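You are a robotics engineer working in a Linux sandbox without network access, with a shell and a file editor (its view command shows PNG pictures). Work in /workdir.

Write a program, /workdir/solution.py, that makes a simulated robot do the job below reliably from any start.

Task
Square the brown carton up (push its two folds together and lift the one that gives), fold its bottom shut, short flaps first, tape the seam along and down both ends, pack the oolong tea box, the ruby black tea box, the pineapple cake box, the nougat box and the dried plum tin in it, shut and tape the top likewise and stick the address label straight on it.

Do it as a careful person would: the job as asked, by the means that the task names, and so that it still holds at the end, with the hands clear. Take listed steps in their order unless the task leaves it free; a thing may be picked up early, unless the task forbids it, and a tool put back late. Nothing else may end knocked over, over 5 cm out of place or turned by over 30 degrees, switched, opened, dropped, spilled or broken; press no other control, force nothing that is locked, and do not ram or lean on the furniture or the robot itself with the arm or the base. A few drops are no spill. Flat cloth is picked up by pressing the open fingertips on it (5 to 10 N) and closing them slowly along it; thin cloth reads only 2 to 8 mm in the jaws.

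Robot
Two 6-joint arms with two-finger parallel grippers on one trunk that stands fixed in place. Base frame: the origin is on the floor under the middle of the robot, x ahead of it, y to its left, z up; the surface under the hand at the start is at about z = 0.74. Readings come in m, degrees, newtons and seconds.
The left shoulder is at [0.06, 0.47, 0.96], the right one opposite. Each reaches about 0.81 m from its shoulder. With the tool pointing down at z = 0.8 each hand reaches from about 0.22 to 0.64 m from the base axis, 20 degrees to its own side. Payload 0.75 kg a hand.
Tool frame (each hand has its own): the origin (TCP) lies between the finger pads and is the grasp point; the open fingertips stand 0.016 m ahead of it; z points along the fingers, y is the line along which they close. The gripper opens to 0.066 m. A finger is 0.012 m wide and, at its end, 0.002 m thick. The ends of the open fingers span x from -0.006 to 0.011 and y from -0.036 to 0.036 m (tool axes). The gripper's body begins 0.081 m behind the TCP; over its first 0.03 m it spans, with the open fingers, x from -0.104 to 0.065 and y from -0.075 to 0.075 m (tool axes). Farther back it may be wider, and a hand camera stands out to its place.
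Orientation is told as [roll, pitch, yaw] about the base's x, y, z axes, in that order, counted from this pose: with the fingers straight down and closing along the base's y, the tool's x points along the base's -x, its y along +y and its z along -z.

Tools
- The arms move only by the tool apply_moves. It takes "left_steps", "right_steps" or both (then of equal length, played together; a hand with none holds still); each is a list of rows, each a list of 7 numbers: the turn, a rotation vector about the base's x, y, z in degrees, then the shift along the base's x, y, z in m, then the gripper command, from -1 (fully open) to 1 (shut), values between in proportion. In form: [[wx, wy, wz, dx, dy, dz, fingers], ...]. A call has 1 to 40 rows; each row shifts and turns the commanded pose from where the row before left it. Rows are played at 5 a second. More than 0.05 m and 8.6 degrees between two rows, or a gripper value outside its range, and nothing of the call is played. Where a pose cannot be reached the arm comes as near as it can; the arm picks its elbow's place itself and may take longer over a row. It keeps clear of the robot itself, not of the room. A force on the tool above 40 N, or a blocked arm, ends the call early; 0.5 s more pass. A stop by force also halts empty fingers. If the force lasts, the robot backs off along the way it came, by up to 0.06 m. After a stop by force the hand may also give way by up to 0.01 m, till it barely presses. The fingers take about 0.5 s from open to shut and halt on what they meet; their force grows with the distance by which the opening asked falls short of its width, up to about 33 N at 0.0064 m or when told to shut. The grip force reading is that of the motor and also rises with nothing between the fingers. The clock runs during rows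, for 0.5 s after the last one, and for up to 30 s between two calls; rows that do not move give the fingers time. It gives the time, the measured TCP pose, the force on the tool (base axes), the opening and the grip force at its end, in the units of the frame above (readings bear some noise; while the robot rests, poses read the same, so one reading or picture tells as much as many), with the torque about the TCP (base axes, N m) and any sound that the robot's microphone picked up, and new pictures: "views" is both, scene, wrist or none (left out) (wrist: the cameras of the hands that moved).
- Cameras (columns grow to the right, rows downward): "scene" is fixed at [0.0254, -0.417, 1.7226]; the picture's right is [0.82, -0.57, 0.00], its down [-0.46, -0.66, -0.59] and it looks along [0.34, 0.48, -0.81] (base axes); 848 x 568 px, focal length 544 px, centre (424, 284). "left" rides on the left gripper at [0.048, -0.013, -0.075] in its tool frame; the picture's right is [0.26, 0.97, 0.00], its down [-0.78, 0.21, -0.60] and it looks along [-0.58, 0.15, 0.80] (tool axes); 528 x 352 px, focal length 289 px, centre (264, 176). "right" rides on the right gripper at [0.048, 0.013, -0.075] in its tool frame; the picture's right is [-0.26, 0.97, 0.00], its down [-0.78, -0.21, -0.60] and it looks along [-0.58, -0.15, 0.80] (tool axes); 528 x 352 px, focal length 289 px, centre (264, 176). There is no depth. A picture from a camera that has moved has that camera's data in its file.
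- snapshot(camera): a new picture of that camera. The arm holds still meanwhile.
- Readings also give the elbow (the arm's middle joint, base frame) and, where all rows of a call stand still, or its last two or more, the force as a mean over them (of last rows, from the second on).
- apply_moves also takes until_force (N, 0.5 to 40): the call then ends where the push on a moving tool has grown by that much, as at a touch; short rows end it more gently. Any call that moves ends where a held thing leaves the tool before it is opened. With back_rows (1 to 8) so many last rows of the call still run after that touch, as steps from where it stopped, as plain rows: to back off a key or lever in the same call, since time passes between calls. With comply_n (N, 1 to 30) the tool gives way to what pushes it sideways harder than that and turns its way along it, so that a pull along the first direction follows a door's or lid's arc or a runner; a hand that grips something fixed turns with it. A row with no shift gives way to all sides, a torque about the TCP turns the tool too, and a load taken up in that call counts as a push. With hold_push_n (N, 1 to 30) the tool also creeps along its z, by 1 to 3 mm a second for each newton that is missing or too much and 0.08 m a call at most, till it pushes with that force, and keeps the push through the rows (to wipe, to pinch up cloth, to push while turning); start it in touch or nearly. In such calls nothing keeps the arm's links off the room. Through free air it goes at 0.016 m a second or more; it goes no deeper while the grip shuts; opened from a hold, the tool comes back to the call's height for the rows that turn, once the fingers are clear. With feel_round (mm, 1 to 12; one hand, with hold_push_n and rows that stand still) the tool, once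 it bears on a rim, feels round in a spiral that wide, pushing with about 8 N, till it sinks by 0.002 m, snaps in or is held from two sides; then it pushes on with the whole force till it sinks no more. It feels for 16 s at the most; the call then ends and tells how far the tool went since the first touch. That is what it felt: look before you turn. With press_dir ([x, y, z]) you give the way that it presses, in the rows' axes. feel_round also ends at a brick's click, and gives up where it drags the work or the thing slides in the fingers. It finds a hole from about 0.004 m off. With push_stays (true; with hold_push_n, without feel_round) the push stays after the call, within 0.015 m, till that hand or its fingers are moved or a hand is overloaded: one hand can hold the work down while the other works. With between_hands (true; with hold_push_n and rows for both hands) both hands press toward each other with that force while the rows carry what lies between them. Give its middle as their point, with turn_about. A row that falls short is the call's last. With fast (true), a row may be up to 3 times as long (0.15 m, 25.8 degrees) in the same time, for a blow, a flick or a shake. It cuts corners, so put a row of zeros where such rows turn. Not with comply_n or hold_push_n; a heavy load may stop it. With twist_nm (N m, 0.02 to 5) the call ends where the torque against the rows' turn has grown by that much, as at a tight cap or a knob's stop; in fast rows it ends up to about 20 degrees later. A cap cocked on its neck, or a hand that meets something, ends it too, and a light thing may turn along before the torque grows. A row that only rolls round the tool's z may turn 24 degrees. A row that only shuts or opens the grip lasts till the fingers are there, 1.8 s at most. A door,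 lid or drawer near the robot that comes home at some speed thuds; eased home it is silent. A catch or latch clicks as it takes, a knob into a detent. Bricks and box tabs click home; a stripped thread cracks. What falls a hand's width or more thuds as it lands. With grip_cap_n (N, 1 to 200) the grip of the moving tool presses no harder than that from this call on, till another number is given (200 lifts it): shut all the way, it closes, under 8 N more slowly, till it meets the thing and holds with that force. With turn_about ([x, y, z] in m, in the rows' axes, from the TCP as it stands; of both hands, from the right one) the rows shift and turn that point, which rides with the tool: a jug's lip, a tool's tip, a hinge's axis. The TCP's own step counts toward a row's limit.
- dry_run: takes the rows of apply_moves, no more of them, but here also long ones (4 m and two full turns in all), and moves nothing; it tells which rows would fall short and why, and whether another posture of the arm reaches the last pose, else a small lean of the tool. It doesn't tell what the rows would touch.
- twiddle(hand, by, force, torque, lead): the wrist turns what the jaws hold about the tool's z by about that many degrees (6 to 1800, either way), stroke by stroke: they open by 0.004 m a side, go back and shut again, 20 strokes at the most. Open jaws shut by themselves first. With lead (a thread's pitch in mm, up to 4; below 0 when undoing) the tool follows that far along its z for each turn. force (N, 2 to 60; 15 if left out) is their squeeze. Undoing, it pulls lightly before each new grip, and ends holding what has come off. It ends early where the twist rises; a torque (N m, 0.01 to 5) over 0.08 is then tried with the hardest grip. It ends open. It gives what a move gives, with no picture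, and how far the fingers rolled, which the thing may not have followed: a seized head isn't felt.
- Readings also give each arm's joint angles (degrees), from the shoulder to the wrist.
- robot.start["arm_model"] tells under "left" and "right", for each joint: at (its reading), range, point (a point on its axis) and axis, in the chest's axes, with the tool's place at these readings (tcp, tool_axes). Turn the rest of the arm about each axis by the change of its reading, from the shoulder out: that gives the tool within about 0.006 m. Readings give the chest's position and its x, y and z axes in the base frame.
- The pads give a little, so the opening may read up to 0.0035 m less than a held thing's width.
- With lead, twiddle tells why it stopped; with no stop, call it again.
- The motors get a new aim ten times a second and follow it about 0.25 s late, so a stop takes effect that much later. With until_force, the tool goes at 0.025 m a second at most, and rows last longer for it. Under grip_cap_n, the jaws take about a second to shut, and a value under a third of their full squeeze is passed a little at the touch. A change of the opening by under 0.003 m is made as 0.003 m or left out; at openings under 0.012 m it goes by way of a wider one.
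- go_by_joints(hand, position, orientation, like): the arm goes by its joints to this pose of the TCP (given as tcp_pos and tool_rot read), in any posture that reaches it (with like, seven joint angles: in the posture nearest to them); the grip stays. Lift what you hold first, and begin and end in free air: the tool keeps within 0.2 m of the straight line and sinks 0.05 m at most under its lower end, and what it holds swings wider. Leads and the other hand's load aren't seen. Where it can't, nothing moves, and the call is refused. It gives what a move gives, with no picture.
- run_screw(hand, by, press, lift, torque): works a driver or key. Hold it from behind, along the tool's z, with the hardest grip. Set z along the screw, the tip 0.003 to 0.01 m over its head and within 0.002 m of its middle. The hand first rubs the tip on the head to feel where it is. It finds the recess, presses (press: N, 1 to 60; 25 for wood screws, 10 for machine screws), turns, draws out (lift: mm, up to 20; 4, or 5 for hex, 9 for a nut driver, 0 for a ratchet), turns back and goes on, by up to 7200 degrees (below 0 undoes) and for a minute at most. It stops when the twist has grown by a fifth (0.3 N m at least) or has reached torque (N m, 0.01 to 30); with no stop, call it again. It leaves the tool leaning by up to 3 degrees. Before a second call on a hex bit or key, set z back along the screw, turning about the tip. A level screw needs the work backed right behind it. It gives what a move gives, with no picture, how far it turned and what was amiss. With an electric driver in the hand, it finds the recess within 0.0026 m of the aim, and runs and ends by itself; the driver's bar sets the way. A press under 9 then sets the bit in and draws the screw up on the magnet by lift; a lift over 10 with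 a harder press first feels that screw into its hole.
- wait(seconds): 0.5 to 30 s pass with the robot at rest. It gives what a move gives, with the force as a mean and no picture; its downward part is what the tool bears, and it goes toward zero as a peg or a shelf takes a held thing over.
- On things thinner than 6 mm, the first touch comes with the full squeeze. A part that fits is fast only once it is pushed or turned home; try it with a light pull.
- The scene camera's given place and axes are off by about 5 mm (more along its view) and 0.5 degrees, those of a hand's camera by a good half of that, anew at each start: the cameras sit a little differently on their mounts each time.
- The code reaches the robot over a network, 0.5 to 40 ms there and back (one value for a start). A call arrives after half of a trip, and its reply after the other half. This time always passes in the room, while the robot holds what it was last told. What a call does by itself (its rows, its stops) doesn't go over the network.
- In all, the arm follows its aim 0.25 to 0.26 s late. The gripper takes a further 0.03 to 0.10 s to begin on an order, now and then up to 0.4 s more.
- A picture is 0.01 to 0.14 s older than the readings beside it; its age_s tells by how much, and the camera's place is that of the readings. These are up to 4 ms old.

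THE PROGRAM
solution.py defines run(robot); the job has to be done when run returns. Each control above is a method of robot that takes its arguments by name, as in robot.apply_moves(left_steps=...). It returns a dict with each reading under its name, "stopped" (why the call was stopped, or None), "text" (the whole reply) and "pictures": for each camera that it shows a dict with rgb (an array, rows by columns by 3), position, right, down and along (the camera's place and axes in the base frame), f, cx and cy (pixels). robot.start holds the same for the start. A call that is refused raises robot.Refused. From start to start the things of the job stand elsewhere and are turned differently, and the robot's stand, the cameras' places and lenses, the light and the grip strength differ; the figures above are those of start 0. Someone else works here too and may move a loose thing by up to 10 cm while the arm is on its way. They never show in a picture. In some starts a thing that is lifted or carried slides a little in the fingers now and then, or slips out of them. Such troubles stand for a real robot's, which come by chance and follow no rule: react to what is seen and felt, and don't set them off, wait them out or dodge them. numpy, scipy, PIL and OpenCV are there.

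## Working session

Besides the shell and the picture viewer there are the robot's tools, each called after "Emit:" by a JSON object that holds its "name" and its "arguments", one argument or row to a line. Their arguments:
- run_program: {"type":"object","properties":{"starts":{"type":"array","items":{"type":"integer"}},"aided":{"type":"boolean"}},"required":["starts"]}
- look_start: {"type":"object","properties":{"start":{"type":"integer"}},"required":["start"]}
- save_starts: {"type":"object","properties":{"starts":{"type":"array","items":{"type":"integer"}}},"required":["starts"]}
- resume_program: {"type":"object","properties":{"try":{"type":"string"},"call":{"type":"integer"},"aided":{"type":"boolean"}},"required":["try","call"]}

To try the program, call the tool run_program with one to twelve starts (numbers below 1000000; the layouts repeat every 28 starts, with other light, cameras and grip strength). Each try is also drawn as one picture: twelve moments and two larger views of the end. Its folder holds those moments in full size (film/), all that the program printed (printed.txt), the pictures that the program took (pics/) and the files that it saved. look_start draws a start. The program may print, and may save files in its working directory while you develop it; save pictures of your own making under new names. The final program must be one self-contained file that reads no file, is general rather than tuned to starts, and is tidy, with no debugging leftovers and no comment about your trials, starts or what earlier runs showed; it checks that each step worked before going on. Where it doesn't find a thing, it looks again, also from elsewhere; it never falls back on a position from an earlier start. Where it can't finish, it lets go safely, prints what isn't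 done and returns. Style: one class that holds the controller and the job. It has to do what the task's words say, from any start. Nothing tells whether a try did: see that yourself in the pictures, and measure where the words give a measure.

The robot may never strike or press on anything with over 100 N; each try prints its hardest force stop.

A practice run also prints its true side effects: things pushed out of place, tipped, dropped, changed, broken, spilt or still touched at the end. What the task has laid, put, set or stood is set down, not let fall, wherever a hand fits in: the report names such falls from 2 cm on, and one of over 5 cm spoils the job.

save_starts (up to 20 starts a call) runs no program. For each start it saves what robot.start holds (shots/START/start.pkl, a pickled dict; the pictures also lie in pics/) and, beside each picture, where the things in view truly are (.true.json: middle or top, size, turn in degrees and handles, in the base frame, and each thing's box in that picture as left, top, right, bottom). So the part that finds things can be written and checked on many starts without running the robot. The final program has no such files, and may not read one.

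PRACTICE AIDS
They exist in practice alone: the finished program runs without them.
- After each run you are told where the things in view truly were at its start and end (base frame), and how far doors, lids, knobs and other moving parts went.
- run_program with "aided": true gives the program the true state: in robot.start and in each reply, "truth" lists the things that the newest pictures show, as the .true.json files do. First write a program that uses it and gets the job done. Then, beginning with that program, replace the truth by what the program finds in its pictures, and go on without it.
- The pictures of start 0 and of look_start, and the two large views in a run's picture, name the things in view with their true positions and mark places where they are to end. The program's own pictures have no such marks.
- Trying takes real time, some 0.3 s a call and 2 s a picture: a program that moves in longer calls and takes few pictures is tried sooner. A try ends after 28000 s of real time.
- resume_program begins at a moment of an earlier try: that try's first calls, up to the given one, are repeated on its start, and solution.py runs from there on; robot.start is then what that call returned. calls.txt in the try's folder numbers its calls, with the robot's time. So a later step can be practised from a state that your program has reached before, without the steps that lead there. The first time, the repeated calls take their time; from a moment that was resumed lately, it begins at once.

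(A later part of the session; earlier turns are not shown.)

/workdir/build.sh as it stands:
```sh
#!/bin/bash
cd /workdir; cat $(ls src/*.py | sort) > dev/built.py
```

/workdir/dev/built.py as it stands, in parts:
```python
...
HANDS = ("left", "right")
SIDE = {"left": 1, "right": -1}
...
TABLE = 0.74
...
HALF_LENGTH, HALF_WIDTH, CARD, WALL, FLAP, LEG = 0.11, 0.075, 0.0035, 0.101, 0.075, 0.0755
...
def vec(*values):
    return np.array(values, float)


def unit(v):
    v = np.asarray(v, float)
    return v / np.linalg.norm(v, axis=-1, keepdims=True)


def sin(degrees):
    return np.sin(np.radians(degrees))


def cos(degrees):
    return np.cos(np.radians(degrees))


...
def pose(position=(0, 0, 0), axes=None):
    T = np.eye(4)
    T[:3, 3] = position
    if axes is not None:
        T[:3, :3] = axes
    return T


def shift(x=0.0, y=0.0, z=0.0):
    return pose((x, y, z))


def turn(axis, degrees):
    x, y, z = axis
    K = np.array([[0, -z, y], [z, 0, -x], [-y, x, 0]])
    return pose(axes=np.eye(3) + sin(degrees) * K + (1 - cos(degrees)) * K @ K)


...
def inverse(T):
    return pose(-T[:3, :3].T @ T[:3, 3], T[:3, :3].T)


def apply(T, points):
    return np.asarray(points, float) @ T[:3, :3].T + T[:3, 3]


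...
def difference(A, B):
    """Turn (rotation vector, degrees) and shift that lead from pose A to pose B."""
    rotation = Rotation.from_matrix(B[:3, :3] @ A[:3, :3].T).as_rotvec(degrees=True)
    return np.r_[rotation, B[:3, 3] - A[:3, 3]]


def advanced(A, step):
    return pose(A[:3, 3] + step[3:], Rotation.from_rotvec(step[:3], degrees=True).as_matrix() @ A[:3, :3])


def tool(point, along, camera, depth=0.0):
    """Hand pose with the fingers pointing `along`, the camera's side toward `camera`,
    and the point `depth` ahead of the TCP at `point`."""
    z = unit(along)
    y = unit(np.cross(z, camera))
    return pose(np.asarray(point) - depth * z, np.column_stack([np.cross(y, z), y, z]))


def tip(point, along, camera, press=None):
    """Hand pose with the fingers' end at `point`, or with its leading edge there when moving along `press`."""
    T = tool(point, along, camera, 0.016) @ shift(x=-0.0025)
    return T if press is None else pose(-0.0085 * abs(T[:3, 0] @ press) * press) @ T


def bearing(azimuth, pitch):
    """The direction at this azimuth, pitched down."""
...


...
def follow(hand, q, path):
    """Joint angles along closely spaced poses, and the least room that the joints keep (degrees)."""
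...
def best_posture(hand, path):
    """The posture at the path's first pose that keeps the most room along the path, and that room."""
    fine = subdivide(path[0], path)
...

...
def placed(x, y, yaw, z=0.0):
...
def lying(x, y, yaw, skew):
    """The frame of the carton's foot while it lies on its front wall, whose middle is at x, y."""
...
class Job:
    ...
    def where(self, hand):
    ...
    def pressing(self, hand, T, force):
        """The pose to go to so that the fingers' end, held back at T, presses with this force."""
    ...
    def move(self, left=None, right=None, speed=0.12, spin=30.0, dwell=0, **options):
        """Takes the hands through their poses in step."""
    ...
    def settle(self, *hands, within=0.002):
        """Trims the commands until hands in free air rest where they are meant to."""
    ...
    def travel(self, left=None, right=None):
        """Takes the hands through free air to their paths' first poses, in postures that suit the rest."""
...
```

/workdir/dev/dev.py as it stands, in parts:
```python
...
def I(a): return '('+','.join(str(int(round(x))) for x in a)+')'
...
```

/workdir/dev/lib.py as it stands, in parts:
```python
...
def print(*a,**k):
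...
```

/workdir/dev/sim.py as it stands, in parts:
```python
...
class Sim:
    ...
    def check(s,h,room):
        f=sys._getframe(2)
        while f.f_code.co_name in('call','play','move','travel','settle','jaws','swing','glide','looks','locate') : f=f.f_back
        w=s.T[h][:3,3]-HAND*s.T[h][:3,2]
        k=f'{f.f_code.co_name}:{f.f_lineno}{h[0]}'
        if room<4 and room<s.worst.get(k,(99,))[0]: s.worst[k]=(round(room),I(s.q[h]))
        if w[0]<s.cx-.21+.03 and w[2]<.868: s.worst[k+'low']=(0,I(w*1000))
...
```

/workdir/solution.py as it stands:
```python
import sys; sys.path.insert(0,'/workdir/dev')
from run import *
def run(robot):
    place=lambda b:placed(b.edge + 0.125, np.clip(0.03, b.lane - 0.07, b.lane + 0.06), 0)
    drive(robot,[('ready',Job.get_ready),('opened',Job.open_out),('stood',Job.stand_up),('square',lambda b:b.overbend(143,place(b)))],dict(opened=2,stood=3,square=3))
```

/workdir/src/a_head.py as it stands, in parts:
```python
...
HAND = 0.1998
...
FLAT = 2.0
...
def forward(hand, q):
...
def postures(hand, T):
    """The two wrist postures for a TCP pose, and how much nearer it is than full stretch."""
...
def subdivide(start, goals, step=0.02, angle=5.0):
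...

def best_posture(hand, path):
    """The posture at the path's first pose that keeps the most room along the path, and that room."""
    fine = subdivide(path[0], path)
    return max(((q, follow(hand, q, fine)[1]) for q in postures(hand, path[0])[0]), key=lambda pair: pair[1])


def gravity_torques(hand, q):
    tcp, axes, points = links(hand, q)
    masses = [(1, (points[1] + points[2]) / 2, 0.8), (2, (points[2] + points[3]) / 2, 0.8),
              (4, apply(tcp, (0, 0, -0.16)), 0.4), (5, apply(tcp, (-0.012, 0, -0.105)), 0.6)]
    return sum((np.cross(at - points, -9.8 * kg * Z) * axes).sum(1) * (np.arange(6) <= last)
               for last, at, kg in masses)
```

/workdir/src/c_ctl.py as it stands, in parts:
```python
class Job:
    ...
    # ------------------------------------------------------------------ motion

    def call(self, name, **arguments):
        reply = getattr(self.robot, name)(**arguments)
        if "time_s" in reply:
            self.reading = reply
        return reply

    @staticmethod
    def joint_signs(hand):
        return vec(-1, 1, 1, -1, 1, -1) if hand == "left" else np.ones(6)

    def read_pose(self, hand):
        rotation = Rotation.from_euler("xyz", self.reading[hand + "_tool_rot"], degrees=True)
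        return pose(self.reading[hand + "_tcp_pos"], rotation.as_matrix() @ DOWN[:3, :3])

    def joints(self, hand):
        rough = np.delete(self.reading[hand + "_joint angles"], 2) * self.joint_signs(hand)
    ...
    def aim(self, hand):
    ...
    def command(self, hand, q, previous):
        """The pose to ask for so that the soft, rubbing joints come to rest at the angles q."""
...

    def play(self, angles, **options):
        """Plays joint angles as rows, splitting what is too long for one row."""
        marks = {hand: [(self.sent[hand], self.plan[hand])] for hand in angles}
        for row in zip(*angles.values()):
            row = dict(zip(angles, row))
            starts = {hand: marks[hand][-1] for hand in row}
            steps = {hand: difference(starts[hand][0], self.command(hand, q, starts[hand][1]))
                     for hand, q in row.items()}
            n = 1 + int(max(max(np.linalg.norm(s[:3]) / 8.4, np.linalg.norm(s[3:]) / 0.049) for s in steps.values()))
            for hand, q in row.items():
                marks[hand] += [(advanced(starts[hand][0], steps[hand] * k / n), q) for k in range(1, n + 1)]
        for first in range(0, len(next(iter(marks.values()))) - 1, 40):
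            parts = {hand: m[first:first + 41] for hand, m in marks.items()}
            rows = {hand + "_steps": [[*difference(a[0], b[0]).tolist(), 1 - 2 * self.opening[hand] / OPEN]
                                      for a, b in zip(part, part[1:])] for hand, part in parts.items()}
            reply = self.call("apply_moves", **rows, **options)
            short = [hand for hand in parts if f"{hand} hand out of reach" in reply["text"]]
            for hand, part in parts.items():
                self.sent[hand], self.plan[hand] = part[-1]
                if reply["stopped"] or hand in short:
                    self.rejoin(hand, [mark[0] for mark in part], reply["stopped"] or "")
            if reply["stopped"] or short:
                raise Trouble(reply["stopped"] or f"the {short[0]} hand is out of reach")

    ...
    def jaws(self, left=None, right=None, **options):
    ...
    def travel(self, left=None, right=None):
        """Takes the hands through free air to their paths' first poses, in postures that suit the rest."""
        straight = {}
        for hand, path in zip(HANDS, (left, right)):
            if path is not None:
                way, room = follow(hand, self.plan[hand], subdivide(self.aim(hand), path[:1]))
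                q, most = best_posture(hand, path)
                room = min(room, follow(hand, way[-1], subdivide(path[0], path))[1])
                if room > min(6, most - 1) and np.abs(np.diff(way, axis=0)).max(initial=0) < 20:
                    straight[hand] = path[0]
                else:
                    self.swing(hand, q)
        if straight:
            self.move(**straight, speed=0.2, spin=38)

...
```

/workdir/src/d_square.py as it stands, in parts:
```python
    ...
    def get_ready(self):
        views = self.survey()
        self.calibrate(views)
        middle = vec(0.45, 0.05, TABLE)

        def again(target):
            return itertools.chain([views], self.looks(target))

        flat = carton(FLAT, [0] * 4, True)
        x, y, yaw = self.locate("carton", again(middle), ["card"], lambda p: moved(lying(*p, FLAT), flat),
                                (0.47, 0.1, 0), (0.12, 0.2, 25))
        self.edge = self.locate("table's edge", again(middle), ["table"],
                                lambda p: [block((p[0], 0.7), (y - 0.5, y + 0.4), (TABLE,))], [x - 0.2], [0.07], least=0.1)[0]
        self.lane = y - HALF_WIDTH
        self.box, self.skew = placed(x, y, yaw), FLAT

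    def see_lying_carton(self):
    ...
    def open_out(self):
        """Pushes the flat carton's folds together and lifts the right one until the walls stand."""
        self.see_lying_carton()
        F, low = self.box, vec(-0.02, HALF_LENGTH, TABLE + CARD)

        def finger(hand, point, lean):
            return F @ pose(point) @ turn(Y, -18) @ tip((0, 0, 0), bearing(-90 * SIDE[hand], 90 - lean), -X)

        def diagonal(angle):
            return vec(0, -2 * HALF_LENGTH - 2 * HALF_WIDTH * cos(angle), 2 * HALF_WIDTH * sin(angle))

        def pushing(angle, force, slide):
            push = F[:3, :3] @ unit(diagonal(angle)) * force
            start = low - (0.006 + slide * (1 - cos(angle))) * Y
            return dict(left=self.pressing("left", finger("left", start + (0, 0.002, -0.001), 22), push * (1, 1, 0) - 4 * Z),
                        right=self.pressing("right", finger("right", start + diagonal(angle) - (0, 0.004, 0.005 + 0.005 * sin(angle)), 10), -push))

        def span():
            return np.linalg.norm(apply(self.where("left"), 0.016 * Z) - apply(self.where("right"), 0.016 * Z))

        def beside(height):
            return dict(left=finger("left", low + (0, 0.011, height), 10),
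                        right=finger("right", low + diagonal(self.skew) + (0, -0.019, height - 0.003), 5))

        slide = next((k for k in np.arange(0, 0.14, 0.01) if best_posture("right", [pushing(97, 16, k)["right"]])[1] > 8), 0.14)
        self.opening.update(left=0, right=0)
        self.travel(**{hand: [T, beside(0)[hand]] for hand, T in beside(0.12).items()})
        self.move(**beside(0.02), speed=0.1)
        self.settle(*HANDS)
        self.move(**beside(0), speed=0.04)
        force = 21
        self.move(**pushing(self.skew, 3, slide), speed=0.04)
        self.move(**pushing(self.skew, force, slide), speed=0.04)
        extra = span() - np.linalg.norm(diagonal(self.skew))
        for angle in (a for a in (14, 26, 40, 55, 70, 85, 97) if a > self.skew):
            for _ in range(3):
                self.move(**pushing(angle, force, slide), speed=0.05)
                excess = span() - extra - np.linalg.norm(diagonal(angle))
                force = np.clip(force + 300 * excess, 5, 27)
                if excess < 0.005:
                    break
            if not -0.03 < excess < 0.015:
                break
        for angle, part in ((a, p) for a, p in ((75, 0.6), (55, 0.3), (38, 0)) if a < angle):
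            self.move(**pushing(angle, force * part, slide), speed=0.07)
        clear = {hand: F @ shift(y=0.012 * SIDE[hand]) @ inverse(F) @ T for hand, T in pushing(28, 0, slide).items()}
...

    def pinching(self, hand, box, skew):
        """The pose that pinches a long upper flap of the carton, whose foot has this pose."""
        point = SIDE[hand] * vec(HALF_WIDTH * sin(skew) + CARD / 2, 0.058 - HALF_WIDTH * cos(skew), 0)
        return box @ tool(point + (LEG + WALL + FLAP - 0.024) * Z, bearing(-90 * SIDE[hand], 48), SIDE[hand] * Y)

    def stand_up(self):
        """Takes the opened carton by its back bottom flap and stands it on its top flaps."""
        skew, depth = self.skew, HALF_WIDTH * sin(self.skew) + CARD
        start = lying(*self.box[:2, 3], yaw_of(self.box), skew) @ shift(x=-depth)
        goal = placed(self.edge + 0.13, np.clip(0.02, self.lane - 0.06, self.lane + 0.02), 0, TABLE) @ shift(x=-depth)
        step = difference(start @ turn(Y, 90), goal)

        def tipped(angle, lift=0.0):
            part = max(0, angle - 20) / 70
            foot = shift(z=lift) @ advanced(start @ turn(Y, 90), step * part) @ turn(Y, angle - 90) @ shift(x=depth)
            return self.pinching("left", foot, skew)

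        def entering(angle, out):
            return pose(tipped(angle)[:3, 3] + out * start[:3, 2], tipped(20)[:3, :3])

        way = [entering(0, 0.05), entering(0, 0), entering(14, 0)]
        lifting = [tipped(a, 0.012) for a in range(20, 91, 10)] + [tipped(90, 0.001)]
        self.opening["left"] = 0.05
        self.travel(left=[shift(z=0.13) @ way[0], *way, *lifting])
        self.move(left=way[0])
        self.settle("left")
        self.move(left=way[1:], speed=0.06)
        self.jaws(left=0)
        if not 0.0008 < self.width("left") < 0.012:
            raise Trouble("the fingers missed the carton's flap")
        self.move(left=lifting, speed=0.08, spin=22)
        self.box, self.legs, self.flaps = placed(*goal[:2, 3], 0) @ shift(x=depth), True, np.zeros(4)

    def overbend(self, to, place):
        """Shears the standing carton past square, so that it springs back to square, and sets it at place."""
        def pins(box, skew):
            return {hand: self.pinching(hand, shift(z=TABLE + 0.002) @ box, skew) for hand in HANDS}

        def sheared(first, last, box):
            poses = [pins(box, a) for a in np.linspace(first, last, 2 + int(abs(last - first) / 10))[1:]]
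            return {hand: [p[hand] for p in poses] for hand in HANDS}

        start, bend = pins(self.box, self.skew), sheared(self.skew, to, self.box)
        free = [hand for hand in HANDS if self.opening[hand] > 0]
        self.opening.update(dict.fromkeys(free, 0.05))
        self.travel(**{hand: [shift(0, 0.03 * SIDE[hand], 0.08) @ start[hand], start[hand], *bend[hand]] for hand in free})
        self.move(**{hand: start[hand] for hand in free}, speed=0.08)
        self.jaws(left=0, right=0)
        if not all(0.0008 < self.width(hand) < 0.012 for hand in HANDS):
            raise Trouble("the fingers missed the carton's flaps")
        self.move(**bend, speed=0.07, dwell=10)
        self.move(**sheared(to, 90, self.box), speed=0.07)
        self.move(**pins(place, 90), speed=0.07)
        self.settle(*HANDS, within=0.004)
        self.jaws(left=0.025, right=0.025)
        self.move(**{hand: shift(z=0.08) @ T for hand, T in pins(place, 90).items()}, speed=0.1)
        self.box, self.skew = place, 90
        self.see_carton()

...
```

Emit:
{"name": "resume_program", "arguments": {
  "try": "062_start0",
  "call": 33,
  "aided": true
}}

```text
start 0: the program ran to its end; ended at 98 s after 32 calls; force stops 1, the hardest at 40 N; side effects: parcel right is still touched; parcel left is still touched; parcel back is still touched; picture: runs/063_start0/film.png
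truly, at the start (base frame, m): brown carton middle [0.47, 0.155, 0.742], turned -90.0 degrees; oolong tea box middle [0.555, 0.452, 0.766], turned -92.0 degrees; brown carton inside top [0.425, 0.155, 0.818], turned -90.0 degrees; ruby black tea box middle [0.551, 0.358, 0.766], turned -92.0 degrees; pineapple cake box middle [0.442, 0.456, 0.764], turned -92.0 degrees; nougat box middle [0.438, 0.362, 0.764], turned -92.0 degrees; dried plum tin middle [0.343, 0.413, 0.766], turned -92.0 degrees; address label middle [0.419, -0.387, 0.815], turned -91.0 degrees; label feeder middle [0.445, -0.388, 0.777], turned -91.0 degrees; white parts board middle [0.455, 0.409, 0.743], turned -92.0 degrees; brown carton left bottom flap middle [0.385, 0.19, 0.748], turned to 0.0 degrees (shut 90.0, open 0.0); brown carton front bottom flap middle [0.381, 0.155, 0.742], turned to 0.0 degrees (shut 90.0, open 0.0); brown carton left wall middle [0.47, 0.19, 0.748], turned to 2.0 degrees (shut 90.0, open 0.0); red tape gun middle [0.492, -0.218, 0.769], turned 3.0 degrees; brown carton left top flap middle [0.555, 0.19, 0.748], turned to 0.0 degrees (shut 90.0, open 0.0); brown carton front top flap middle [0.559, 0.155, 0.742], turned to 0.0 degrees (shut 90.0, open 0.0)
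truly, at the end (base frame, m): brown carton middle [0.482, 0.143, 0.743], turned -86.0 degrees; oolong tea box middle [0.555, 0.452, 0.766], turned -92.0 degrees; brown carton inside top [0.437, 0.141, 0.82], turned -86.0 degrees; ruby black tea box middle [0.551, 0.358, 0.766], turned -92.0 degrees; pineapple cake box middle [0.442, 0.456, 0.764], turned -92.0 degrees; nougat box middle [0.438, 0.362, 0.764], turned -92.0 degrees; dried plum tin middle [0.343, 0.413, 0.766], turned -92.0 degrees; address label middle [0.419, -0.387, 0.815], turned -91.0 degrees; brown carton left wall middle [0.475, 0.234, 0.816], turned to 73.2 degrees (shut 90.0, open 0.0); brown carton left bottom flap middle [0.391, 0.227, 0.816], turned to 1.5 degrees (shut 90.0, open 0.0); brown carton right wall middle [0.492, 0.011, 0.817], turned to 73.2 degrees (shut 90.0, open 0.0); brown carton right bottom flap middle [0.407, 0.005, 0.817], turned to 0.2 degrees (shut 90.0, open 0.0); brown carton back wall middle [0.485, 0.102, 0.891], turned to 106.8 degrees (shut 90.0, open 0.0); brown carton left top flap middle [0.56, 0.24, 0.816], turned to 0.0 degrees (shut 90.0, open 0.0); brown carton back bottom flap middle [0.396, 0.095, 0.891], turned to 0.0 degrees (shut 90.0, open 0.0); brown carton front bottom flap middle [0.393, 0.137, 0.743], turned to 0.4 degrees (shut 90.0, open 0.0)
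truly, parts that move: brown carton left bottom flap turns from 90 (shut) to 0 (open) degrees: 0 at the start, 0 to 2.5 on the way, 1.5 at the end; brown carton front bottom flap turns from 90 (shut) to 0 (open) degrees: 0 at the start, 0 to 0.4 on the way, 0.4 at the end; brown carton left wall turns from 90 (shut) to 0 (open) degrees: 2 at the start, 2 to 77.2 on the way, 73.2 at the end; brown carton left top flap turns from 90 (shut) to 0 (open) degrees: 0 at the start, 0 to 0 on the way, 0 at the end; brown carton front top flap turns from 90 (shut) to 0 (open) degrees: 0 at the start, 0 to 0 on the way, 0 at the end; brown carton back bottom flap turns from 90 (shut) to 0 (open) degrees: 0 at the start, 0 to 0 on the way, 0 at the end; brown carton back wall turns from 90 (shut) to 0 (open) degrees: 178 at the start, 102.8 to 178 on the way, 106.8 at the end; brown carton back top flap turns from 90 (shut) to 0 (open) degrees: 0 at the start, 0 to 0 on the way, 0 at the end
```

```bash
cd /workdir; cut -c1-170 $(ls -d runs/* | tail -1)/out.txt
```

```text
   fit1 card n3 (473,151,0,1) q0.73 sd(0,0,0,0)
       Kw=178 lw=2 
[40] 84s open_out l:(450,275,782) e(-1,1,3) r(0,-1,0) F(1,-1,3) w0 r:(448,-134,784) e(0,-4,5) r(0,-1,-1) F(1,1,2) w0 
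[45] 87s open_out l:(452,274,760) e(1,0,0) r(0,0,0) F(-2,1,2) w0 r:(450,-128,761) e(2,2,2) r(0,0,0) F(-3,-4,2) w0 
[47] 88s open_out l:(451,265,757) e(5,4,5) r(-1,-1,0) F(-3,10,12) w0 r:(449,-116,763) e(1,1,3) r(0,0,0) F(4,6,-2) w0 
[49] 90s open_out l:(452,262,758) e(13,27,-3) r(1,-1,3) F(-3,31,-1) w0 r:(463,-118,769) e(17,-37,-13) r(-4,1,-2) F(-2,-31,-1) w0 
       Kw=175 lw=5 
[51] 91s open_out l:(452,259,759) e(13,24,-2) r(0,-1,3) F(-3,24,-2) w0 r:(467,-112,808) e(25,-32,0) r(-2,0,-3) F(0,-24,2) w0 
       Kw=160 lw=20 
[53] 92s open_out l:(452,259,757) e(12,23,-4) r(0,0,3) F(-3,23,2) w0 r:(464,-94,846) e(25,-20,16) r(0,-2,-2) F(0,-20,7) w0 
       Kw=144 lw=36 
[55] 94s open_out l:(452,256,757) e(11,18,-3) r(0,-1,2) F(-4,18,4) w0 r:(455,-70,876) e(18,-8,25) r(1,-2,-1) F(1,-12,7) w0 
       Kw=128 lw=52 
[57] 95s open_out l:(452,256,757) e(9,14,-1) r(0,-1,1) F(1,12,9) w0 r:(454,-51,889) e(18,-8,19) r(0,-2,-1) F(0,-13,10) w0 
       Kw=119 lw=61 
[59] 96s open_out l:(452,255,757) e(9,13,0) r(0,-1,1) F(-4,18,7) w0 r:(453,-24,902) e(17,-9,19) r(0,-2,-1) F(-3,-15,11) w0 
       Kw=107 lbf=2 lw=73 rw=73 
[61] 97s open_out l:(453,257,757) e(10,16,1) r(-1,0,2) F(-11,29,14) w0 r:(472,-15,905) e(37,-33,20) r(-2,-3,-2) F(-6,-36,15) w0 
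       carton(481,136,742,-86,0) Kw=103 lw=77 
  [63] !! stopped in row 2 (right hand): the force on the tool passed its limit at 40 N (the readings are from after the stop); the commanded pose is now the measured one
[63] 98s open_out l:(453,257,757) e(0,0,0) r(0,0,0) F(0,1,0) w0 r:(473,-16,906) e(0,0,0) r(0,0,0) F(-4,-6,-2) w0 
       carton(482,143,743,-86,0) Kw=107 lw=73 
FAILED opened Trouble('stopped in row 2 (right hand): the force on the tool passed its limit at 40 N (the readings are from after the stop); the commanded pose is now the
```

```bash
cd /workdir; python3 - <<'E'
s=open('src/d_square.py').read()
a=s.index("        def finger(hand");b=s.index("        self.see_lying_carton()\n        if self.skew < 20")
s=s[:a]+'''        def finger(hand, point, lean):
            return F @ pose(point) @ turn(Y, -15) @ tip((0, 0, 0), bearing(-90 * SIDE[hand], 90 - lean), -X)

        def diagonal(angle):
            return vec(0, -2 * HALF_LENGTH - 2 * HALF_WIDTH * cos(angle), 2 * HALF_WIDTH * sin(angle))

        def pushing(angle, force):
            push = F[:3, :3] @ unit(diagonal(angle)) * force
            fold, more = low - (0.006 + 0.1 * (1 - cos(angle))) * Y, np.clip(angle - 68, 0, 25)
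            left = finger("left", fold + (0, 0.002, 0.0007 * more - 0.001), 22 + more)
            right = finger("right", fold + diagonal(angle) - (0, 0.004, 0.005 + 0.005 * sin(angle)), 10)
            return dict(left=self.pressing("left", left, push * (1, 1, 0) - 4 * Z), right=self.pressing("right", right, -push))

        def span():
            return np.linalg.norm(apply(self.where("left"), 0.016 * Z) - apply(self.where("right"), 0.016 * Z))

        def beside(height):
            return dict(left=finger("left", low + (0, 0.011, height), 10),
                        right=finger("right", low + diagonal(self.skew) + (0, -0.019, height - 0.003), 5))

        self.opening.update(left=0, right=0)
        self.travel(**{hand: [T, beside(0)[hand]] for hand, T in beside(0.12).items()})
        self.move(**beside(0.02), speed=0.1)
        self.settle(*HANDS)
        self.move(**beside(0), speed=0.04)
        force = 19
        self.move(**pushing(self.skew, 3), speed=0.04)
        self.move(**pushing(self.skew, force), speed=0.04)
        extra = span() - np.linalg.norm(diagonal(self.skew))
        for angle in (a for a in (14, 26, 40, 55, 68, 81, 93) if a > self.skew):
            for _ in range(3):
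                self.move(**pushing(angle, force), speed=0.05)
                excess = span() - extra - np.linalg.norm(diagonal(angle))
                force = np.clip(force + 300 * excess, 5, 25 if angle < 50 else 18)
                if excess < 0.005:
                    break
            if not -0.03 < excess < 0.015:
                break
        for back, part in ((80, 0.8), (66, 0.5), (52, 0.25), (38, 0)):
            if back < angle:
                self.move(**pushing(back, force * part), speed=0.07)
        clear = {hand: F @ shift(y=0.012 * SIDE[hand]) @ inverse(F) @ T for hand, T in pushing(28, 0).items()}
        self.move(**{hand: [T, shift(z=0.14) @ T] for hand, T in clear.items()}, speed=0.08)
        self.box, self.skew = F @ shift(y=-0.025), 38
'''+s[b:]
open('src/d_square.py','w').write(s)
E
./build.sh; python3 dev/sim.py
```

```text
0 (0.47, 0.155, 0) 141s 53 calls {} [] 2 swings 
1 (0.42, 0.205, 0) 137s 48 calls {} [] 2 swings 
2 (0.47, 0.205, 1) 143s 55 calls {} [] 2 swings 
3 (0.52, 0.155, 0) 142s 53 calls {} [] 2 swings 
4 (0.52, 0.155, 1) 142s 53 calls {} [] 2 swings 
5 (0.42, 0.055, 1) 135s 50 calls {} [] 0 swings 
6 (0.47, 0.005, 0) 134s 48 calls {} [] 0 swings 
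7 (0.47, 0.005, 1) 134s 48 calls {} [] 0 swings 
8 (0.42, 0.105, 0) 138s 54 calls {} [] 0 swings 
```

Emit:
{"name": "resume_program", "arguments": {
  "try": "062_start0",
  "call": 33,
  "aided": true
}}

```text
start 0: the program ran to its end; ended at 95 s after 27 calls; force stops 1, the hardest at 40 N; side effects: parcel right is still touched; parcel left is still touched; picture: runs/064_start0/film.png
truly, at the start (base frame, m): brown carton middle [0.47, 0.155, 0.742], turned -90.0 degrees; oolong tea box middle [0.555, 0.452, 0.766], turned -92.0 degrees; brown carton inside top [0.425, 0.155, 0.818], turned -90.0 degrees; ruby black tea box middle [0.551, 0.358, 0.766], turned -92.0 degrees; pineapple cake box middle [0.442, 0.456, 0.764], turned -92.0 degrees; nougat box middle [0.438, 0.362, 0.764], turned -92.0 degrees; dried plum tin middle [0.343, 0.413, 0.766], turned -92.0 degrees; address label middle [0.419, -0.387, 0.815], turned -91.0 degrees; label feeder middle [0.445, -0.388, 0.777], turned -91.0 degrees; white parts board middle [0.455, 0.409, 0.743], turned -92.0 degrees; brown carton left bottom flap middle [0.385, 0.19, 0.748], turned to 0.0 degrees (shut 90.0, open 0.0); brown carton front bottom flap middle [0.381, 0.155, 0.742], turned to 0.0 degrees (shut 90.0, open 0.0); brown carton left wall middle [0.47, 0.19, 0.748], turned to 2.0 degrees (shut 90.0, open 0.0); red tape gun middle [0.492, -0.218, 0.769], turned 3.0 degrees; brown carton left top flap middle [0.555, 0.19, 0.748], turned to 0.0 degrees (shut 90.0, open 0.0); brown carton front top flap middle [0.559, 0.155, 0.742], turned to 0.0 degrees (shut 90.0, open 0.0)
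truly, at the end (base frame, m): brown carton middle [0.475, 0.091, 0.742], turned -91.0 degrees; oolong tea box middle [0.555, 0.452, 0.766], turned -92.0 degrees; brown carton inside top [0.43, 0.092, 0.819], turned -91.0 degrees; ruby black tea box middle [0.551, 0.358, 0.766], turned -92.0 degrees; pineapple cake box middle [0.442, 0.456, 0.764], turned -92.0 degrees; nougat box middle [0.438, 0.362, 0.764], turned -92.0 degrees; dried plum tin middle [0.343, 0.413, 0.766], turned -92.0 degrees; address label middle [0.419, -0.387, 0.815], turned -91.0 degrees; brown carton left wall middle [0.476, 0.178, 0.815], turned to 70.6 degrees (shut 90.0, open 0.0); brown carton right wall middle [0.473, -0.045, 0.814], turned to 70.6 degrees (shut 90.0, open 0.0); brown carton left bottom flap middle [0.391, 0.179, 0.815], turned to 1.1 degrees (shut 90.0, open 0.0); brown carton right bottom flap middle [0.388, -0.044, 0.814], turned to 0.0 degrees (shut 90.0, open 0.0); brown carton back wall middle [0.474, 0.042, 0.887], turned to 109.4 degrees (shut 90.0, open 0.0); brown carton left top flap middle [0.561, 0.177, 0.815], turned to 0.0 degrees (shut 90.0, open 0.0); brown carton front bottom flap middle [0.386, 0.093, 0.742], turned to 0.3 degrees (shut 90.0, open 0.0); brown carton back bottom flap middle [0.386, 0.043, 0.887], turned to 0.0 degrees (shut 90.0, open 0.0)
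truly, parts that move: brown carton left bottom flap turns from 90 (shut) to 0 (open) degrees: 0 at the start, 0 to 1.1 on the way, 1.1 at the end; brown carton front bottom flap turns from 90 (shut) to 0 (open) degrees: 0 at the start, 0 to 0.3 on the way, 0.3 at the end; brown carton left wall turns from 90 (shut) to 0 (open) degrees: 2 at the start, 2 to 70.7 on the way, 70.6 at the end; brown carton left top flap turns from 90 (shut) to 0 (open) degrees: 0 at the start, 0 to 0 on the way, 0 at the end; brown carton front top flap turns from 90 (shut) to 0 (open) degrees: 0 at the start, 0 to 0 on the way, 0 at the end; brown carton back bottom flap turns from 90 (shut) to 0 (open) degrees: 0 at the start, 0 to 0 on the way, 0 at the end; brown carton right wall turns from 90 (shut) to 0 (open) degrees: 2 at the start, 2 to 70.6 on the way, 70.6 at the end; brown carton back wall turns from 90 (shut) to 0 (open) degrees: 178 at the start, 109.3 to 178 on the way, 109.4 at the end
```

```bash
cd /workdir; cut -c1-170 $(ls -d runs/* | tail -1)/out.txt | tail -n +6
```

```text
[48] 90s open_out l:(453,264,758) e(11,24,-2) r(1,-1,2) F(-2,28,-1) w0 r:(457,-116,764) e(10,-31,-15) r(-3,1,-1) F(-1,-28,-1) w0 
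[50] 91s open_out l:(454,263,757) e(12,26,-3) r(1,-1,2) F(-4,26,6) w0 r:(459,-112,798) e(15,-25,-7) r(-2,0,-1) F(0,-22,0) w0 
       Kw=163 lw=17 
[52] 92s open_out l:(452,253,757) e(10,23,-3) r(0,0,2) F(-4,23,4) w0 r:(459,-103,836) e(18,-17,8) r(0,-1,-1) F(0,-19,6) w0 
       Kw=146 lw=34 
[54] 93s open_out l:(454,242,756) e(11,23,-3) r(0,0,2) F(-7,25,12) w0 r:(452,-94,862) e(13,-8,11) r(0,-1,-1) F(1,-12,6) w0 
       Kw=133 lw=47 
[56] 94s open_out l:(452,219,756) e(8,15,-2) r(0,0,1) F(-5,16,6) w0 r:(449,-83,887) e(10,-2,16) r(1,-2,0) F(0,-7,6) w0 
       Kw=116 lw=64 
  [58] !! stopped in row 2 (left hand): the force on the tool passed its limit at 40 N (the readings are from after the stop); the commanded pose is now the measured one
[58] 95s open_out l:(452,207,756) e(0,0,0) r(0,0,0) F(0,-2,3) w0 r:(447,-81,883) e(0,0,0) r(0,0,0) F(5,2,2) w0 
       Kw=109 lw=71 
FAILED opened Trouble('stopped in row 2 (left hand): the force on the tool passed its limit at 40 N (the readings are from after the stop); the commanded pose is now the 
```

```bash
cd /workdir; python3 - <<'E'
s=open('src/d_square.py').read()
a=s.index("            fold, more = ");b=s.index("        def span")
s=s[:a]+'''            fold = low + (0, -np.interp(angle, (56, 66, 80), (0.006, 0.085, 0.1)), 0)
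            rise, lean = np.interp(angle, (48, 56, 90), (-0.001, 0.008, 0.018)), np.interp(angle, (48, 90), (22, 48))
            left = finger("left", fold + (0, 0.002, rise), lean)
            right = finger("right", fold + diagonal(angle) - (0, 0.004, 0.005 + 0.005 * sin(angle)), 10)
            return dict(left=self.pressing("left", left, push * (1, 1, 0) - 3 * Z * (angle < 30)),
                        right=self.pressing("right", right, -push))

'''+s[b:]
s=s.replace("(14, 26, 40, 55, 68, 81, 93)","(14, 26, 38, 48, 56, 66, 78, 90)")
s=s.replace("((80, 0.8), (66, 0.5), (52, 0.25), (38, 0))","((78, 0.8), (66, 0.6), (56, 0.4), (48, 0.2), (38, 0))")
s=s.replace("F @ shift(y=-0.025), 38","F @ shift(y=-0.02), 38")
open('src/d_square.py','w').write(s)
E
./build.sh; python3 dev/sim.py
```

```text
0 (0.47, 0.155, 0) 142s 51 calls {} [] 2 swings 
1 (0.42, 0.205, 0) 145s 55 calls {} [] 2 swings 
2 (0.47, 0.205, 1) 143s 51 calls {} [] 2 swings 
3 (0.52, 0.155, 0) 143s 51 calls {} [] 2 swings 
4 (0.52, 0.155, 1) 143s 51 calls {} [] 2 swings 
5 (0.42, 0.055, 1) 137s 50 calls {} [] 0 swings 
6 (0.47, 0.005, 0) 137s 50 calls {} [] 0 swings 
7 (0.47, 0.005, 1) 137s 50 calls {} [] 0 swings 
8 (0.42, 0.105, 0) 138s 50 calls {} [] 0 swings 
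```

Emit:
{"name": "resume_program", "arguments": {
  "try": "062_start0",
  "call": 33,
  "aided": true
}}

```text
start 0: the program ran to its end; ended at 126 s after 59 calls; force stops 0; side effects: parcel back bottom is still touched; picture: runs/065_start0/film.png
truly, at the start (base frame, m): brown carton middle [0.47, 0.155, 0.742], turned -90.0 degrees; oolong tea box middle [0.555, 0.452, 0.766], turned -92.0 degrees; brown carton inside top [0.425, 0.155, 0.818], turned -90.0 degrees; ruby black tea box middle [0.551, 0.358, 0.766], turned -92.0 degrees; pineapple cake box middle [0.442, 0.456, 0.764], turned -92.0 degrees; nougat box middle [0.438, 0.362, 0.764], turned -92.0 degrees; dried plum tin middle [0.343, 0.413, 0.766], turned -92.0 degrees; address label middle [0.419, -0.387, 0.815], turned -91.0 degrees; label feeder middle [0.445, -0.388, 0.777], turned -91.0 degrees; white parts board middle [0.455, 0.409, 0.743], turned -92.0 degrees; brown carton left bottom flap middle [0.385, 0.19, 0.748], turned to 0.0 degrees (shut 90.0, open 0.0); brown carton front bottom flap middle [0.381, 0.155, 0.742], turned to 0.0 degrees (shut 90.0, open 0.0); brown carton left wall middle [0.47, 0.19, 0.748], turned to 2.0 degrees (shut 90.0, open 0.0); red tape gun middle [0.492, -0.218, 0.769], turned 3.0 degrees; brown carton left top flap middle [0.555, 0.19, 0.748], turned to 0.0 degrees (shut 90.0, open 0.0); brown carton front top flap middle [0.559, 0.155, 0.742], turned to 0.0 degrees (shut 90.0, open 0.0)
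truly, at the end (base frame, m): brown carton middle [0.426, 0.107, 0.822], turned -93.0 degrees; oolong tea box middle [0.555, 0.452, 0.766], turned -92.0 degrees; brown carton inside top [0.441, 0.106, 0.909], turned -93.0 degrees; ruby black tea box middle [0.551, 0.358, 0.766], turned -92.0 degrees; pineapple cake box middle [0.442, 0.456, 0.764], turned -92.0 degrees; nougat box middle [0.438, 0.362, 0.764], turned -92.0 degrees; dried plum tin middle [0.343, 0.413, 0.766], turned -92.0 degrees; address label middle [0.419, -0.387, 0.815], turned -91.0 degrees; brown carton back bottom flap middle [0.429, 0.007, 0.968], turned to -1.5 degrees (shut 90.0, open 0.0); brown carton back wall middle [0.496, 0.004, 0.91], turned to 131.5 degrees (shut 90.0, open 0.0); brown carton left bottom flap middle [0.402, 0.17, 0.922], turned to -1.2 degrees (shut 90.0, open 0.0); brown carton front bottom flap middle [0.358, 0.11, 0.879], turned to 0.4 degrees (shut 90.0, open 0.0); brown carton right bottom flap middle [0.391, -0.053, 0.92], turned to 0.0 degrees (shut 90.0, open 0.0); brown carton left wall middle [0.467, 0.167, 0.867], turned to 48.5 degrees (shut 90.0, open 0.0); brown carton right wall middle [0.455, -0.056, 0.865], turned to 48.5 degrees (shut 90.0, open 0.0); brown carton back top flap middle [0.564, 0.001, 0.853], turned to 0.0 degrees (shut 90.0, open 0.0)
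truly, parts that move: brown carton left bottom flap turns from 90 (shut) to 0 (open) degrees: 0 at the start, -2.2 to 0.1 on the way, -1.2 at the end; brown carton front bottom flap turns from 90 (shut) to 0 (open) degrees: 0 at the start, 0 to 0.5 on the way, 0.4 at the end; brown carton left wall turns from 90 (shut) to 0 (open) degrees: 2 at the start, 2 to 100.4 on the way, 48.5 at the end; brown carton left top flap turns from 90 (shut) to 0 (open) degrees: 0 at the start, 0 to 0 on the way, 0 at the end; brown carton front top flap turns from 90 (shut) to 0 (open) degrees: 0 at the start, 0 to 0 on the way, 0 at the end; brown carton back bottom flap turns from 90 (shut) to 0 (open) degrees: 0 at the start, -4.7 to 0 on the way, -1.5 at the end; brown carton right wall turns from 90 (shut) to 0 (open) degrees: 2 at the start, 2 to 100.4 on the way, 48.5 at the end; brown carton back wall turns from 90 (shut) to 0 (open) degrees: 178 at the start, 79.6 to 178 on the way, 131.5 at the end
```

```bash
cd /workdir; cut -c1-170 $(ls -d runs/* | tail -1)/out.txt | tail -n +11
```

```text
       Kw=145 lw=35 
[54] 92s open_out l:(455,259,761) e(8,18,-4) r(0,0,2) F(0,15,-4) w0 r:(456,-76,864) e(17,-11,16) r(0,-2,-1) F(0,-13,5) w0 
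       Kw=131 lw=49 
[56] 94s open_out l:(451,258,760) e(3,12,-4) r(0,0,1) F(3,8,-1) w0 r:(455,-64,874) e(17,-11,13) r(0,-1,-1) F(-2,-15,10) w0 
       Kw=125 lw=55 
[58] 95s open_out l:(451,258,769) e(3,9,-2) r(0,0,1) F(5,8,-5) w0 r:(454,-48,885) e(14,-8,14) r(0,-2,0) F(-2,-12,10) w0 
       Kw=115 lw=65 
[60] 97s open_out l:(450,180,771) e(2,4,-2) r(0,0,1) F(-4,8,2) w0 r:(449,-103,896) e(5,-1,12) r(1,-1,0) F(4,0,5) w0 
       carton(470,63,750,-90,4) Kw=103 lw=77 
[62] 98s open_out l:(452,170,773) e(2,1,0) r(-1,0,0) F(-3,3,1) w0 r:(447,-90,896) e(2,-1,3) r(0,0,1) F(-4,-8,1) w0 
       carton(471,52,752,-90,6) Kw=92 lw=88 rw=88 
[64] 99s open_out l:(452,169,775) e(1,0,0) r(-1,0,0) F(-3,3,1) w0 r:(447,-62,897) e(2,-1,2) r(0,0,0) F(-5,-6,2) w0 
       carton(470,50,754,-90,7) Kw=80 lw=100 rw=100 
[66] 100s open_out l:(450,169,773) e(-1,-1,0) r(-1,0,0) F(-1,2,-3) w0 r:(447,-90,893) e(1,1,0) r(0,0,0) F(4,4,0) w0 
       carton(469,50,753,-90,5) Kw=92 lw=88 rw=88 
[68] 101s open_out l:(449,180,771) e(-1,-3,1) r(-1,0,0) F(4,-1,-3) w0 r:(448,-106,886) e(0,2,0) r(0,0,0) F(5,5,-1) w0 
       carton(473,65,742,-90,0) Kw=109 lw=71 
[70] 103s open_out l:(452,260,767) e(0,-2,0) r(-1,0,0) F(4,-1,-3) w0 r:(448,-52,876) e(0,2,2) r(0,0,1) F(-5,-6,-1) w0 
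       Kw=118 lw=62 
[72] 104s open_out l:(453,260,758) e(2,-1,0) r(-1,0,0) F(-4,2,3) w0 r:(448,-69,864) e(0,2,2) r(0,0,0) F(5,5,-2) w0 
       Kw=128 lw=52 
[74] 105s open_out l:(452,261,757) e(0,-2,-1) r(-1,0,0) F(1,-1,3) w0 r:(448,-87,846) e(-1,3,2) r(0,0,0) F(5,6,-1) w0 
       Kw=139 lw=41 
[76] 108s open_out l:(450,275,893) e(1,-1,0) r(0,0,0) F(-1,1,-4) w0 r:(449,-115,965) e(-1,1,2) r(0,0,1) F(-1,0,-4) w0 
       Kw=141 lw=39 
   fit2 card n3 (492,143,-5,38) q0.58 sd(0,1,0,0)
       carton(488,144,742,-94,0) rw=39 
SAVED opened call 82
  swing left (-57,5,136,-14,-37,86)
[84] 117s stand_up l:(334,93,840) e(-2,-2,1) r(0,0,0) F(-2,2,3) w50 
[87] 121s stand_up l:(418,89,888) e(1,0,-3) r(0,0,0) F(-1,0,-4) w50 
       carton(495,143,758,-94,8) 
  [90] !! left hand out of reach, approached as far as the arm can: row 10 (row 10: the arm can't take that pose from this posture; short by 0.005 m and 1.0 degrees)
[90] 125s stand_up l:(426,63,974) e(0,0,0) r(0,0,0) F(1,1,-2) w2 
       carton(426,107,821,-93,40) Kbf=-2 Kw=132 lw=48 rw=48 
FAILED stood Trouble('the left hand is out of reach') line [812, 532, 556]
```

```bash
cd /workdir; cat > /tmp/t.py <<'E'
import sys;sys.path.insert(0,'/workdir/dev')
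from dev import *
for lean in(25,32,42,52):
  for cx,cy in((.42,.205),(.47,.205),(.52,.155),(.47,.155),(.42,.055),(.47,.005)):
    skew=38;depth=.075*sin(skew)+CARD;lane=cy-.075
    start=lying(cx+.015,cy-.012,0,skew)@shift(x=-depth);goal=placed(cx-.08,np.clip(.02,lane-.06,lane+.02),0,TABLE)@shift(x=-depth);step=difference(start@turn(Y,90),goal)
    def tipped(angle,lift=.012):
        part=max(0,angle-20)/70;foot=shift(z=lift)@advanced(start@turn(Y,90),step*part)@turn(Y,angle-90)@shift(x=depth)
        return foot@tool(vec(.075*sin(skew),.058-.075*cos(skew),LEG+WALL+FLAP-.024),bearing(-90,90-lean),Y)
    P=[tipped(a) for a in range(20,91,2)];q,m=best_posture('left',P);Q=np.array(follow('left',q,P)[0]);k=np.abs(Q[:,4]).argmin()
    print(lean,cx,cy,I(Q[0]),I(Q[-1]),'min q5 %.0f at %d room %.0f'%(Q[k,4],20+2*k,m))
E
python3 /tmp/t.py
```

```text
25 0.42 0.205 (-59,15,133,135,46,-75) (-44,20,81,-20,62,53) min q5 21 at 42 room 40
25 0.47 0.205 (-52,18,127,142,42,-77) (-40,28,69,-20,68,55) min q5 16 at 40 room 33
25 0.52 0.155 (-50,27,110,138,35,-70) (-41,49,31,-19,83,49) min q5 17 at 38 room 0
25 0.47 0.155 (-57,23,118,132,40,-69) (-44,36,55,-19,72,49) min q5 21 at 40 room 34
25 0.42 0.055 (-70,32,101,110,44,-52) (-50,31,64,-17,67,44) min q5 32 at 40 room 38
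25 0.47 0.005 (-66,41,82,103,39,-39) (-49,60,11,-16,90,38) min q5 33 at 34 room -13
32 0.42 0.205 (-55,14,136,150,46,-86) (-42,18,87,-28,56,60) min q5 11 at 44 room 25
32 0.47 0.205 (-48,18,129,159,41,-89) (-38,26,75,-28,61,62) min q5 6 at 42 room 16
32 0.52 0.155 (-47,26,113,156,34,-85) (-39,43,45,-26,72,55) min q5 7 at 38 room 17
32 0.47 0.155 (-53,22,120,149,39,-82) (-43,33,63,-26,64,55) min q5 11 at 42 room 26
32 0.42 0.055 (-67,30,105,124,40,-63) (-48,28,71,-25,58,51) min q5 22 at 42 room 40
32 0.47 0.005 (-64,39,86,117,33,-52) (-48,48,37,-22,72,45) min q5 23 at 36 room 6
42 0.42 0.205 (-48,14,138,-6,-48,79) (-39,16,94,137,-49,-106) min q5 -5 at 46 room 33
42 0.47 0.205 (-41,18,130,3,-44,75) (-35,23,83,138,-55,-106) min q5 -9 at 44 room 34
42 0.52 0.155 (-42,26,114,3,-36,74) (-37,38,58,142,-62,-115) min q5 -7 at 42 room 29
42 0.47 0.155 (-48,22,122,-6,-40,80) (-40,29,73,141,-55,-114) min q5 -4 at 44 room 28
42 0.42 0.055 (-63,29,109,148,37,-82) (-46,25,81,-38,49,63) min q5 7 at 46 room 27
42 0.47 0.005 (-60,38,91,145,28,-76) (-46,41,53,-33,58,55) min q5 8 at 40 room 29
52 0.42 0.205 (-41,16,138,15,-53,67) (-37,15,101,119,-46,-89) min q5 -20 at 50 room 40
52 0.47 0.205 (-35,20,129,24,-49,62) (-33,22,89,122,-51,-91) min q5 -24 at 48 room 48
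52 0.52 0.155 (-37,28,113,25,-42,58) (-35,36,67,128,-55,-102) min q5 -21 at 44 room 34
52 0.47 0.155 (-42,24,122,16,-45,65) (-38,28,81,125,-49,-98) min q5 -18 at 46 room 42
52 0.42 0.055 (-58,29,112,-7,-39,79) (-44,23,88,123,-43,-99) min q5 -8 at 48 room 41
52 0.47 0.005 (-56,38,93,-5,-29,78) (-44,37,64,131,-49,-110) min q5 -6 at 42 room 32
```

```bash
cd /workdir; python3 - <<'E'
s=open('src/a_head.py').read()
a=s.index("def best_posture");b=s.index("def gravity_torques")
s=s[:a]+'''def room_along(hand, q, path):
    """The least room along a path from the angles q. A straight wrist counts as a limit, too."""
    angles, room = follow(hand, q, subdivide(forward(hand, q), path))
    return min(room, np.abs(np.array(angles)[:, 4]).min() - 6)


def best_posture(hand, path):
    """The posture at the path's first pose that keeps the most room along the path, and that room."""
    return max(((q, room_along(hand, q, path)) for q in postures(hand, path[0])[0]), key=lambda pair: pair[1])


def easiest(hand, options, path_for):
    """The first of the options whose path leaves the arm ample room, or else the one that leaves the most."""
    return max(options, key=lambda option: min(best_posture(hand, path_for(option))[1], 12))


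'''+s[b:]
open('src/a_head.py','w').write(s)
s=open('src/c_ctl.py').read()
a=s.index("                way, room = follow(hand, self.plan[hand], subdivide(self.aim(hand), path[:1]))");b=s.index("                    straight[hand] = path[0]")
s=s[:a]+'''                q, most = best_posture(hand, path)
                if room_along(hand, self.plan[hand], path) > min(6, most - 1):
'''+s[b:]
a=s.index("    def play(");b=s.index("        for first in range(0, len(next")
s=s[:a]+'''    def play(self, angles, **options):
        """Plays joint angles as rows, splitting what is too long for one row."""
        marks = {hand: [(self.sent[hand], self.plan[hand])] for hand in angles}
        for row in zip(*angles.values()):
            row = {hand: (marks[hand][-1][1], q) for hand, q in zip(angles, row)}
            for part in np.linspace(0, 1, 2 + int(max(np.abs(b - a).max() for a, b in row.values()) / 12))[1:]:
                ends = {hand: a + part * (b - a) for hand, (a, b) in row.items()}
                starts = {hand: marks[hand][-1] for hand in row}
                steps = {hand: difference(starts[hand][0], self.command(hand, q, starts[hand][1]))
                         for hand, q in ends.items()}
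                n = 1 + int(max(max(np.linalg.norm(s[:3]) / 8.4, np.linalg.norm(s[3:]) / 0.049) for s in steps.values()))
                for hand, q in ends.items():
                    marks[hand] += [(advanced(starts[hand][0], steps[hand] * k / n), q) for k in range(1, n + 1)]
'''+s[b:]
s=s.replace('''                if reply["stopped"] or hand in short:
''','''                if reply["stopped"] or hand in short or np.abs(self.joints(hand) - self.plan[hand]).max() > 40:
''')
open('src/c_ctl.py','w').write(s)
s=open('src/d_square.py').read()
s=s.replace("def pinching(self, hand, box, skew):","@staticmethod\n    def pinching(hand, box, skew, lean):").replace("bearing(-90 * SIDE[hand], 48), SIDE[hand] * Y)","bearing(-90 * SIDE[hand], 90 - lean), SIDE[hand] * Y)")
a=s.index("        def tipped(");b=s.index("        self.move(left=way[0])")
s=s[:a]+'''        def tipped(angle, lift, lean):
            part = max(0, angle - 20) / 70
            foot = shift(z=lift) @ advanced(start @ turn(Y, 90), step * part) @ turn(Y, angle - 90) @ shift(x=depth)
            return self.pinching("left", foot, skew, lean)

        def path(lean):
            axes = tipped(20, 0, lean)[:3, :3]
            entering = [pose(tipped(angle, 0, lean)[:3, 3] + out * start[:3, 2] + up * Z, axes)
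                        for angle, out, up in ((0, 0.045, 0.13), (0, 0.045, 0), (0, 0, 0), (14, 0, 0))]
            return entering + [tipped(angle, 0.012, lean) for angle in range(20, 91, 10)] + [tipped(90, 0.001, lean)]

        self.lean["left"] = easiest("left", (28, 24, 33, 38, 52, 57), path)
        way = path(self.lean["left"])
        self.opening["left"] = 0.05
        self.travel(left=way)
'''+s[b:]
s=s.replace("self.move(left=way[0])\n","self.move(left=way[1])\n").replace("self.move(left=way[1:], speed=0.06)","self.move(left=way[2:4], speed=0.06)").replace("self.move(left=lifting, speed=0.08, spin=22)","self.move(left=way[4:], speed=0.08, spin=22)")
a=s.index("        def pins(box, skew)");b=s.index("        self.jaws(left=0, right=0)")
s=s[:a]+'''        def pins(hand, lean):
            skews = [*np.linspace(self.skew, to, 10), *np.linspace(to, 90, 5)[1:]]
            poses = [self.pinching(hand, shift(z=TABLE + 0.002) @ box, skew, lean)
                     for box, skew in [*zip(itertools.repeat(self.box), skews), (place, 90)]]
            return [shift(0, 0.03 * SIDE[hand], 0.08) @ poses[0], *poses, shift(z=0.08) @ poses[-1]]

        def through(part, **options):
            self.move(**{hand: pins(hand, self.lean[hand])[part] for hand in HANDS}, **options)

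        free = [hand for hand in HANDS if self.opening[hand] > 0]
        for hand in free:
            self.lean[hand], self.opening[hand] = easiest(hand, (28, 35, 42, 48), lambda lean: pins(hand, lean)), 0.05
        self.travel(**{hand: pins(hand, self.lean[hand]) for hand in free})
        through(slice(1, 2), speed=0.08)
'''+s[b:]
s=s.replace('''        self.move(**bend, speed=0.07, dwell=10)
        self.move(**sheared(to, 90, self.box), speed=0.07)
        self.move(**pins(place, 90), speed=0.07)
''','''        through(slice(2, 11), speed=0.07, dwell=10)
        through(slice(11, 16), speed=0.07)
''').replace("self.move(**{hand: shift(z=0.08) @ T for hand, T in pins(place, 90).items()}, speed=0.1)","through(slice(16, 17), speed=0.1)")
s=s.replace("        self.box, self.skew = placed(x, y, yaw), FLAT\n","        self.box, self.skew, self.lean = placed(x, y, yaw), FLAT, {}\n")
open('src/d_square.py','w').write(s)
s=open('dev/sim.py').read()
s=s.replace("        w=s.T[h][:3,3]-HAND","        if f.f_code.co_name not in('survey',): room=min(room,abs(s.q[h][4])-2)\n        w=s.T[h][:3,3]-HAND").replace("'looks','locate')","'looks','locate','through')")
open('dev/sim.py','w').write(s)
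E
sed -i "s/^    drive(robot,\[/    drive(robot,[/; s/('stood',Job.stand_up)/('stood',lambda b:(setattr(b,'lean',{}),b.stand_up()))/" solution.py
./build.sh; python3 dev/sim.py
```

```text
0 (0.47, 0.155, 0) 141s 49 calls {} [] 0 swings 
1 (0.42, 0.205, 0) 144s 53 calls {} [] 0 swings 
2 (0.47, 0.205, 1) 142s 49 calls {} [] 0 swings 
3 (0.52, 0.155, 0) 145s 50 calls {} [] 2 swings 
4 (0.52, 0.155, 1) 145s 50 calls {} [] 2 swings 
5 (0.42, 0.055, 1) 139s 49 calls {} [] 0 swings 
6 (0.47, 0.005, 0) 141s 49 calls {} [] 0 swings 
7 (0.47, 0.005, 1) 141s 49 calls {} [] 0 swings 
8 (0.42, 0.105, 0) 140s 49 calls {} [] 0 swings 
```

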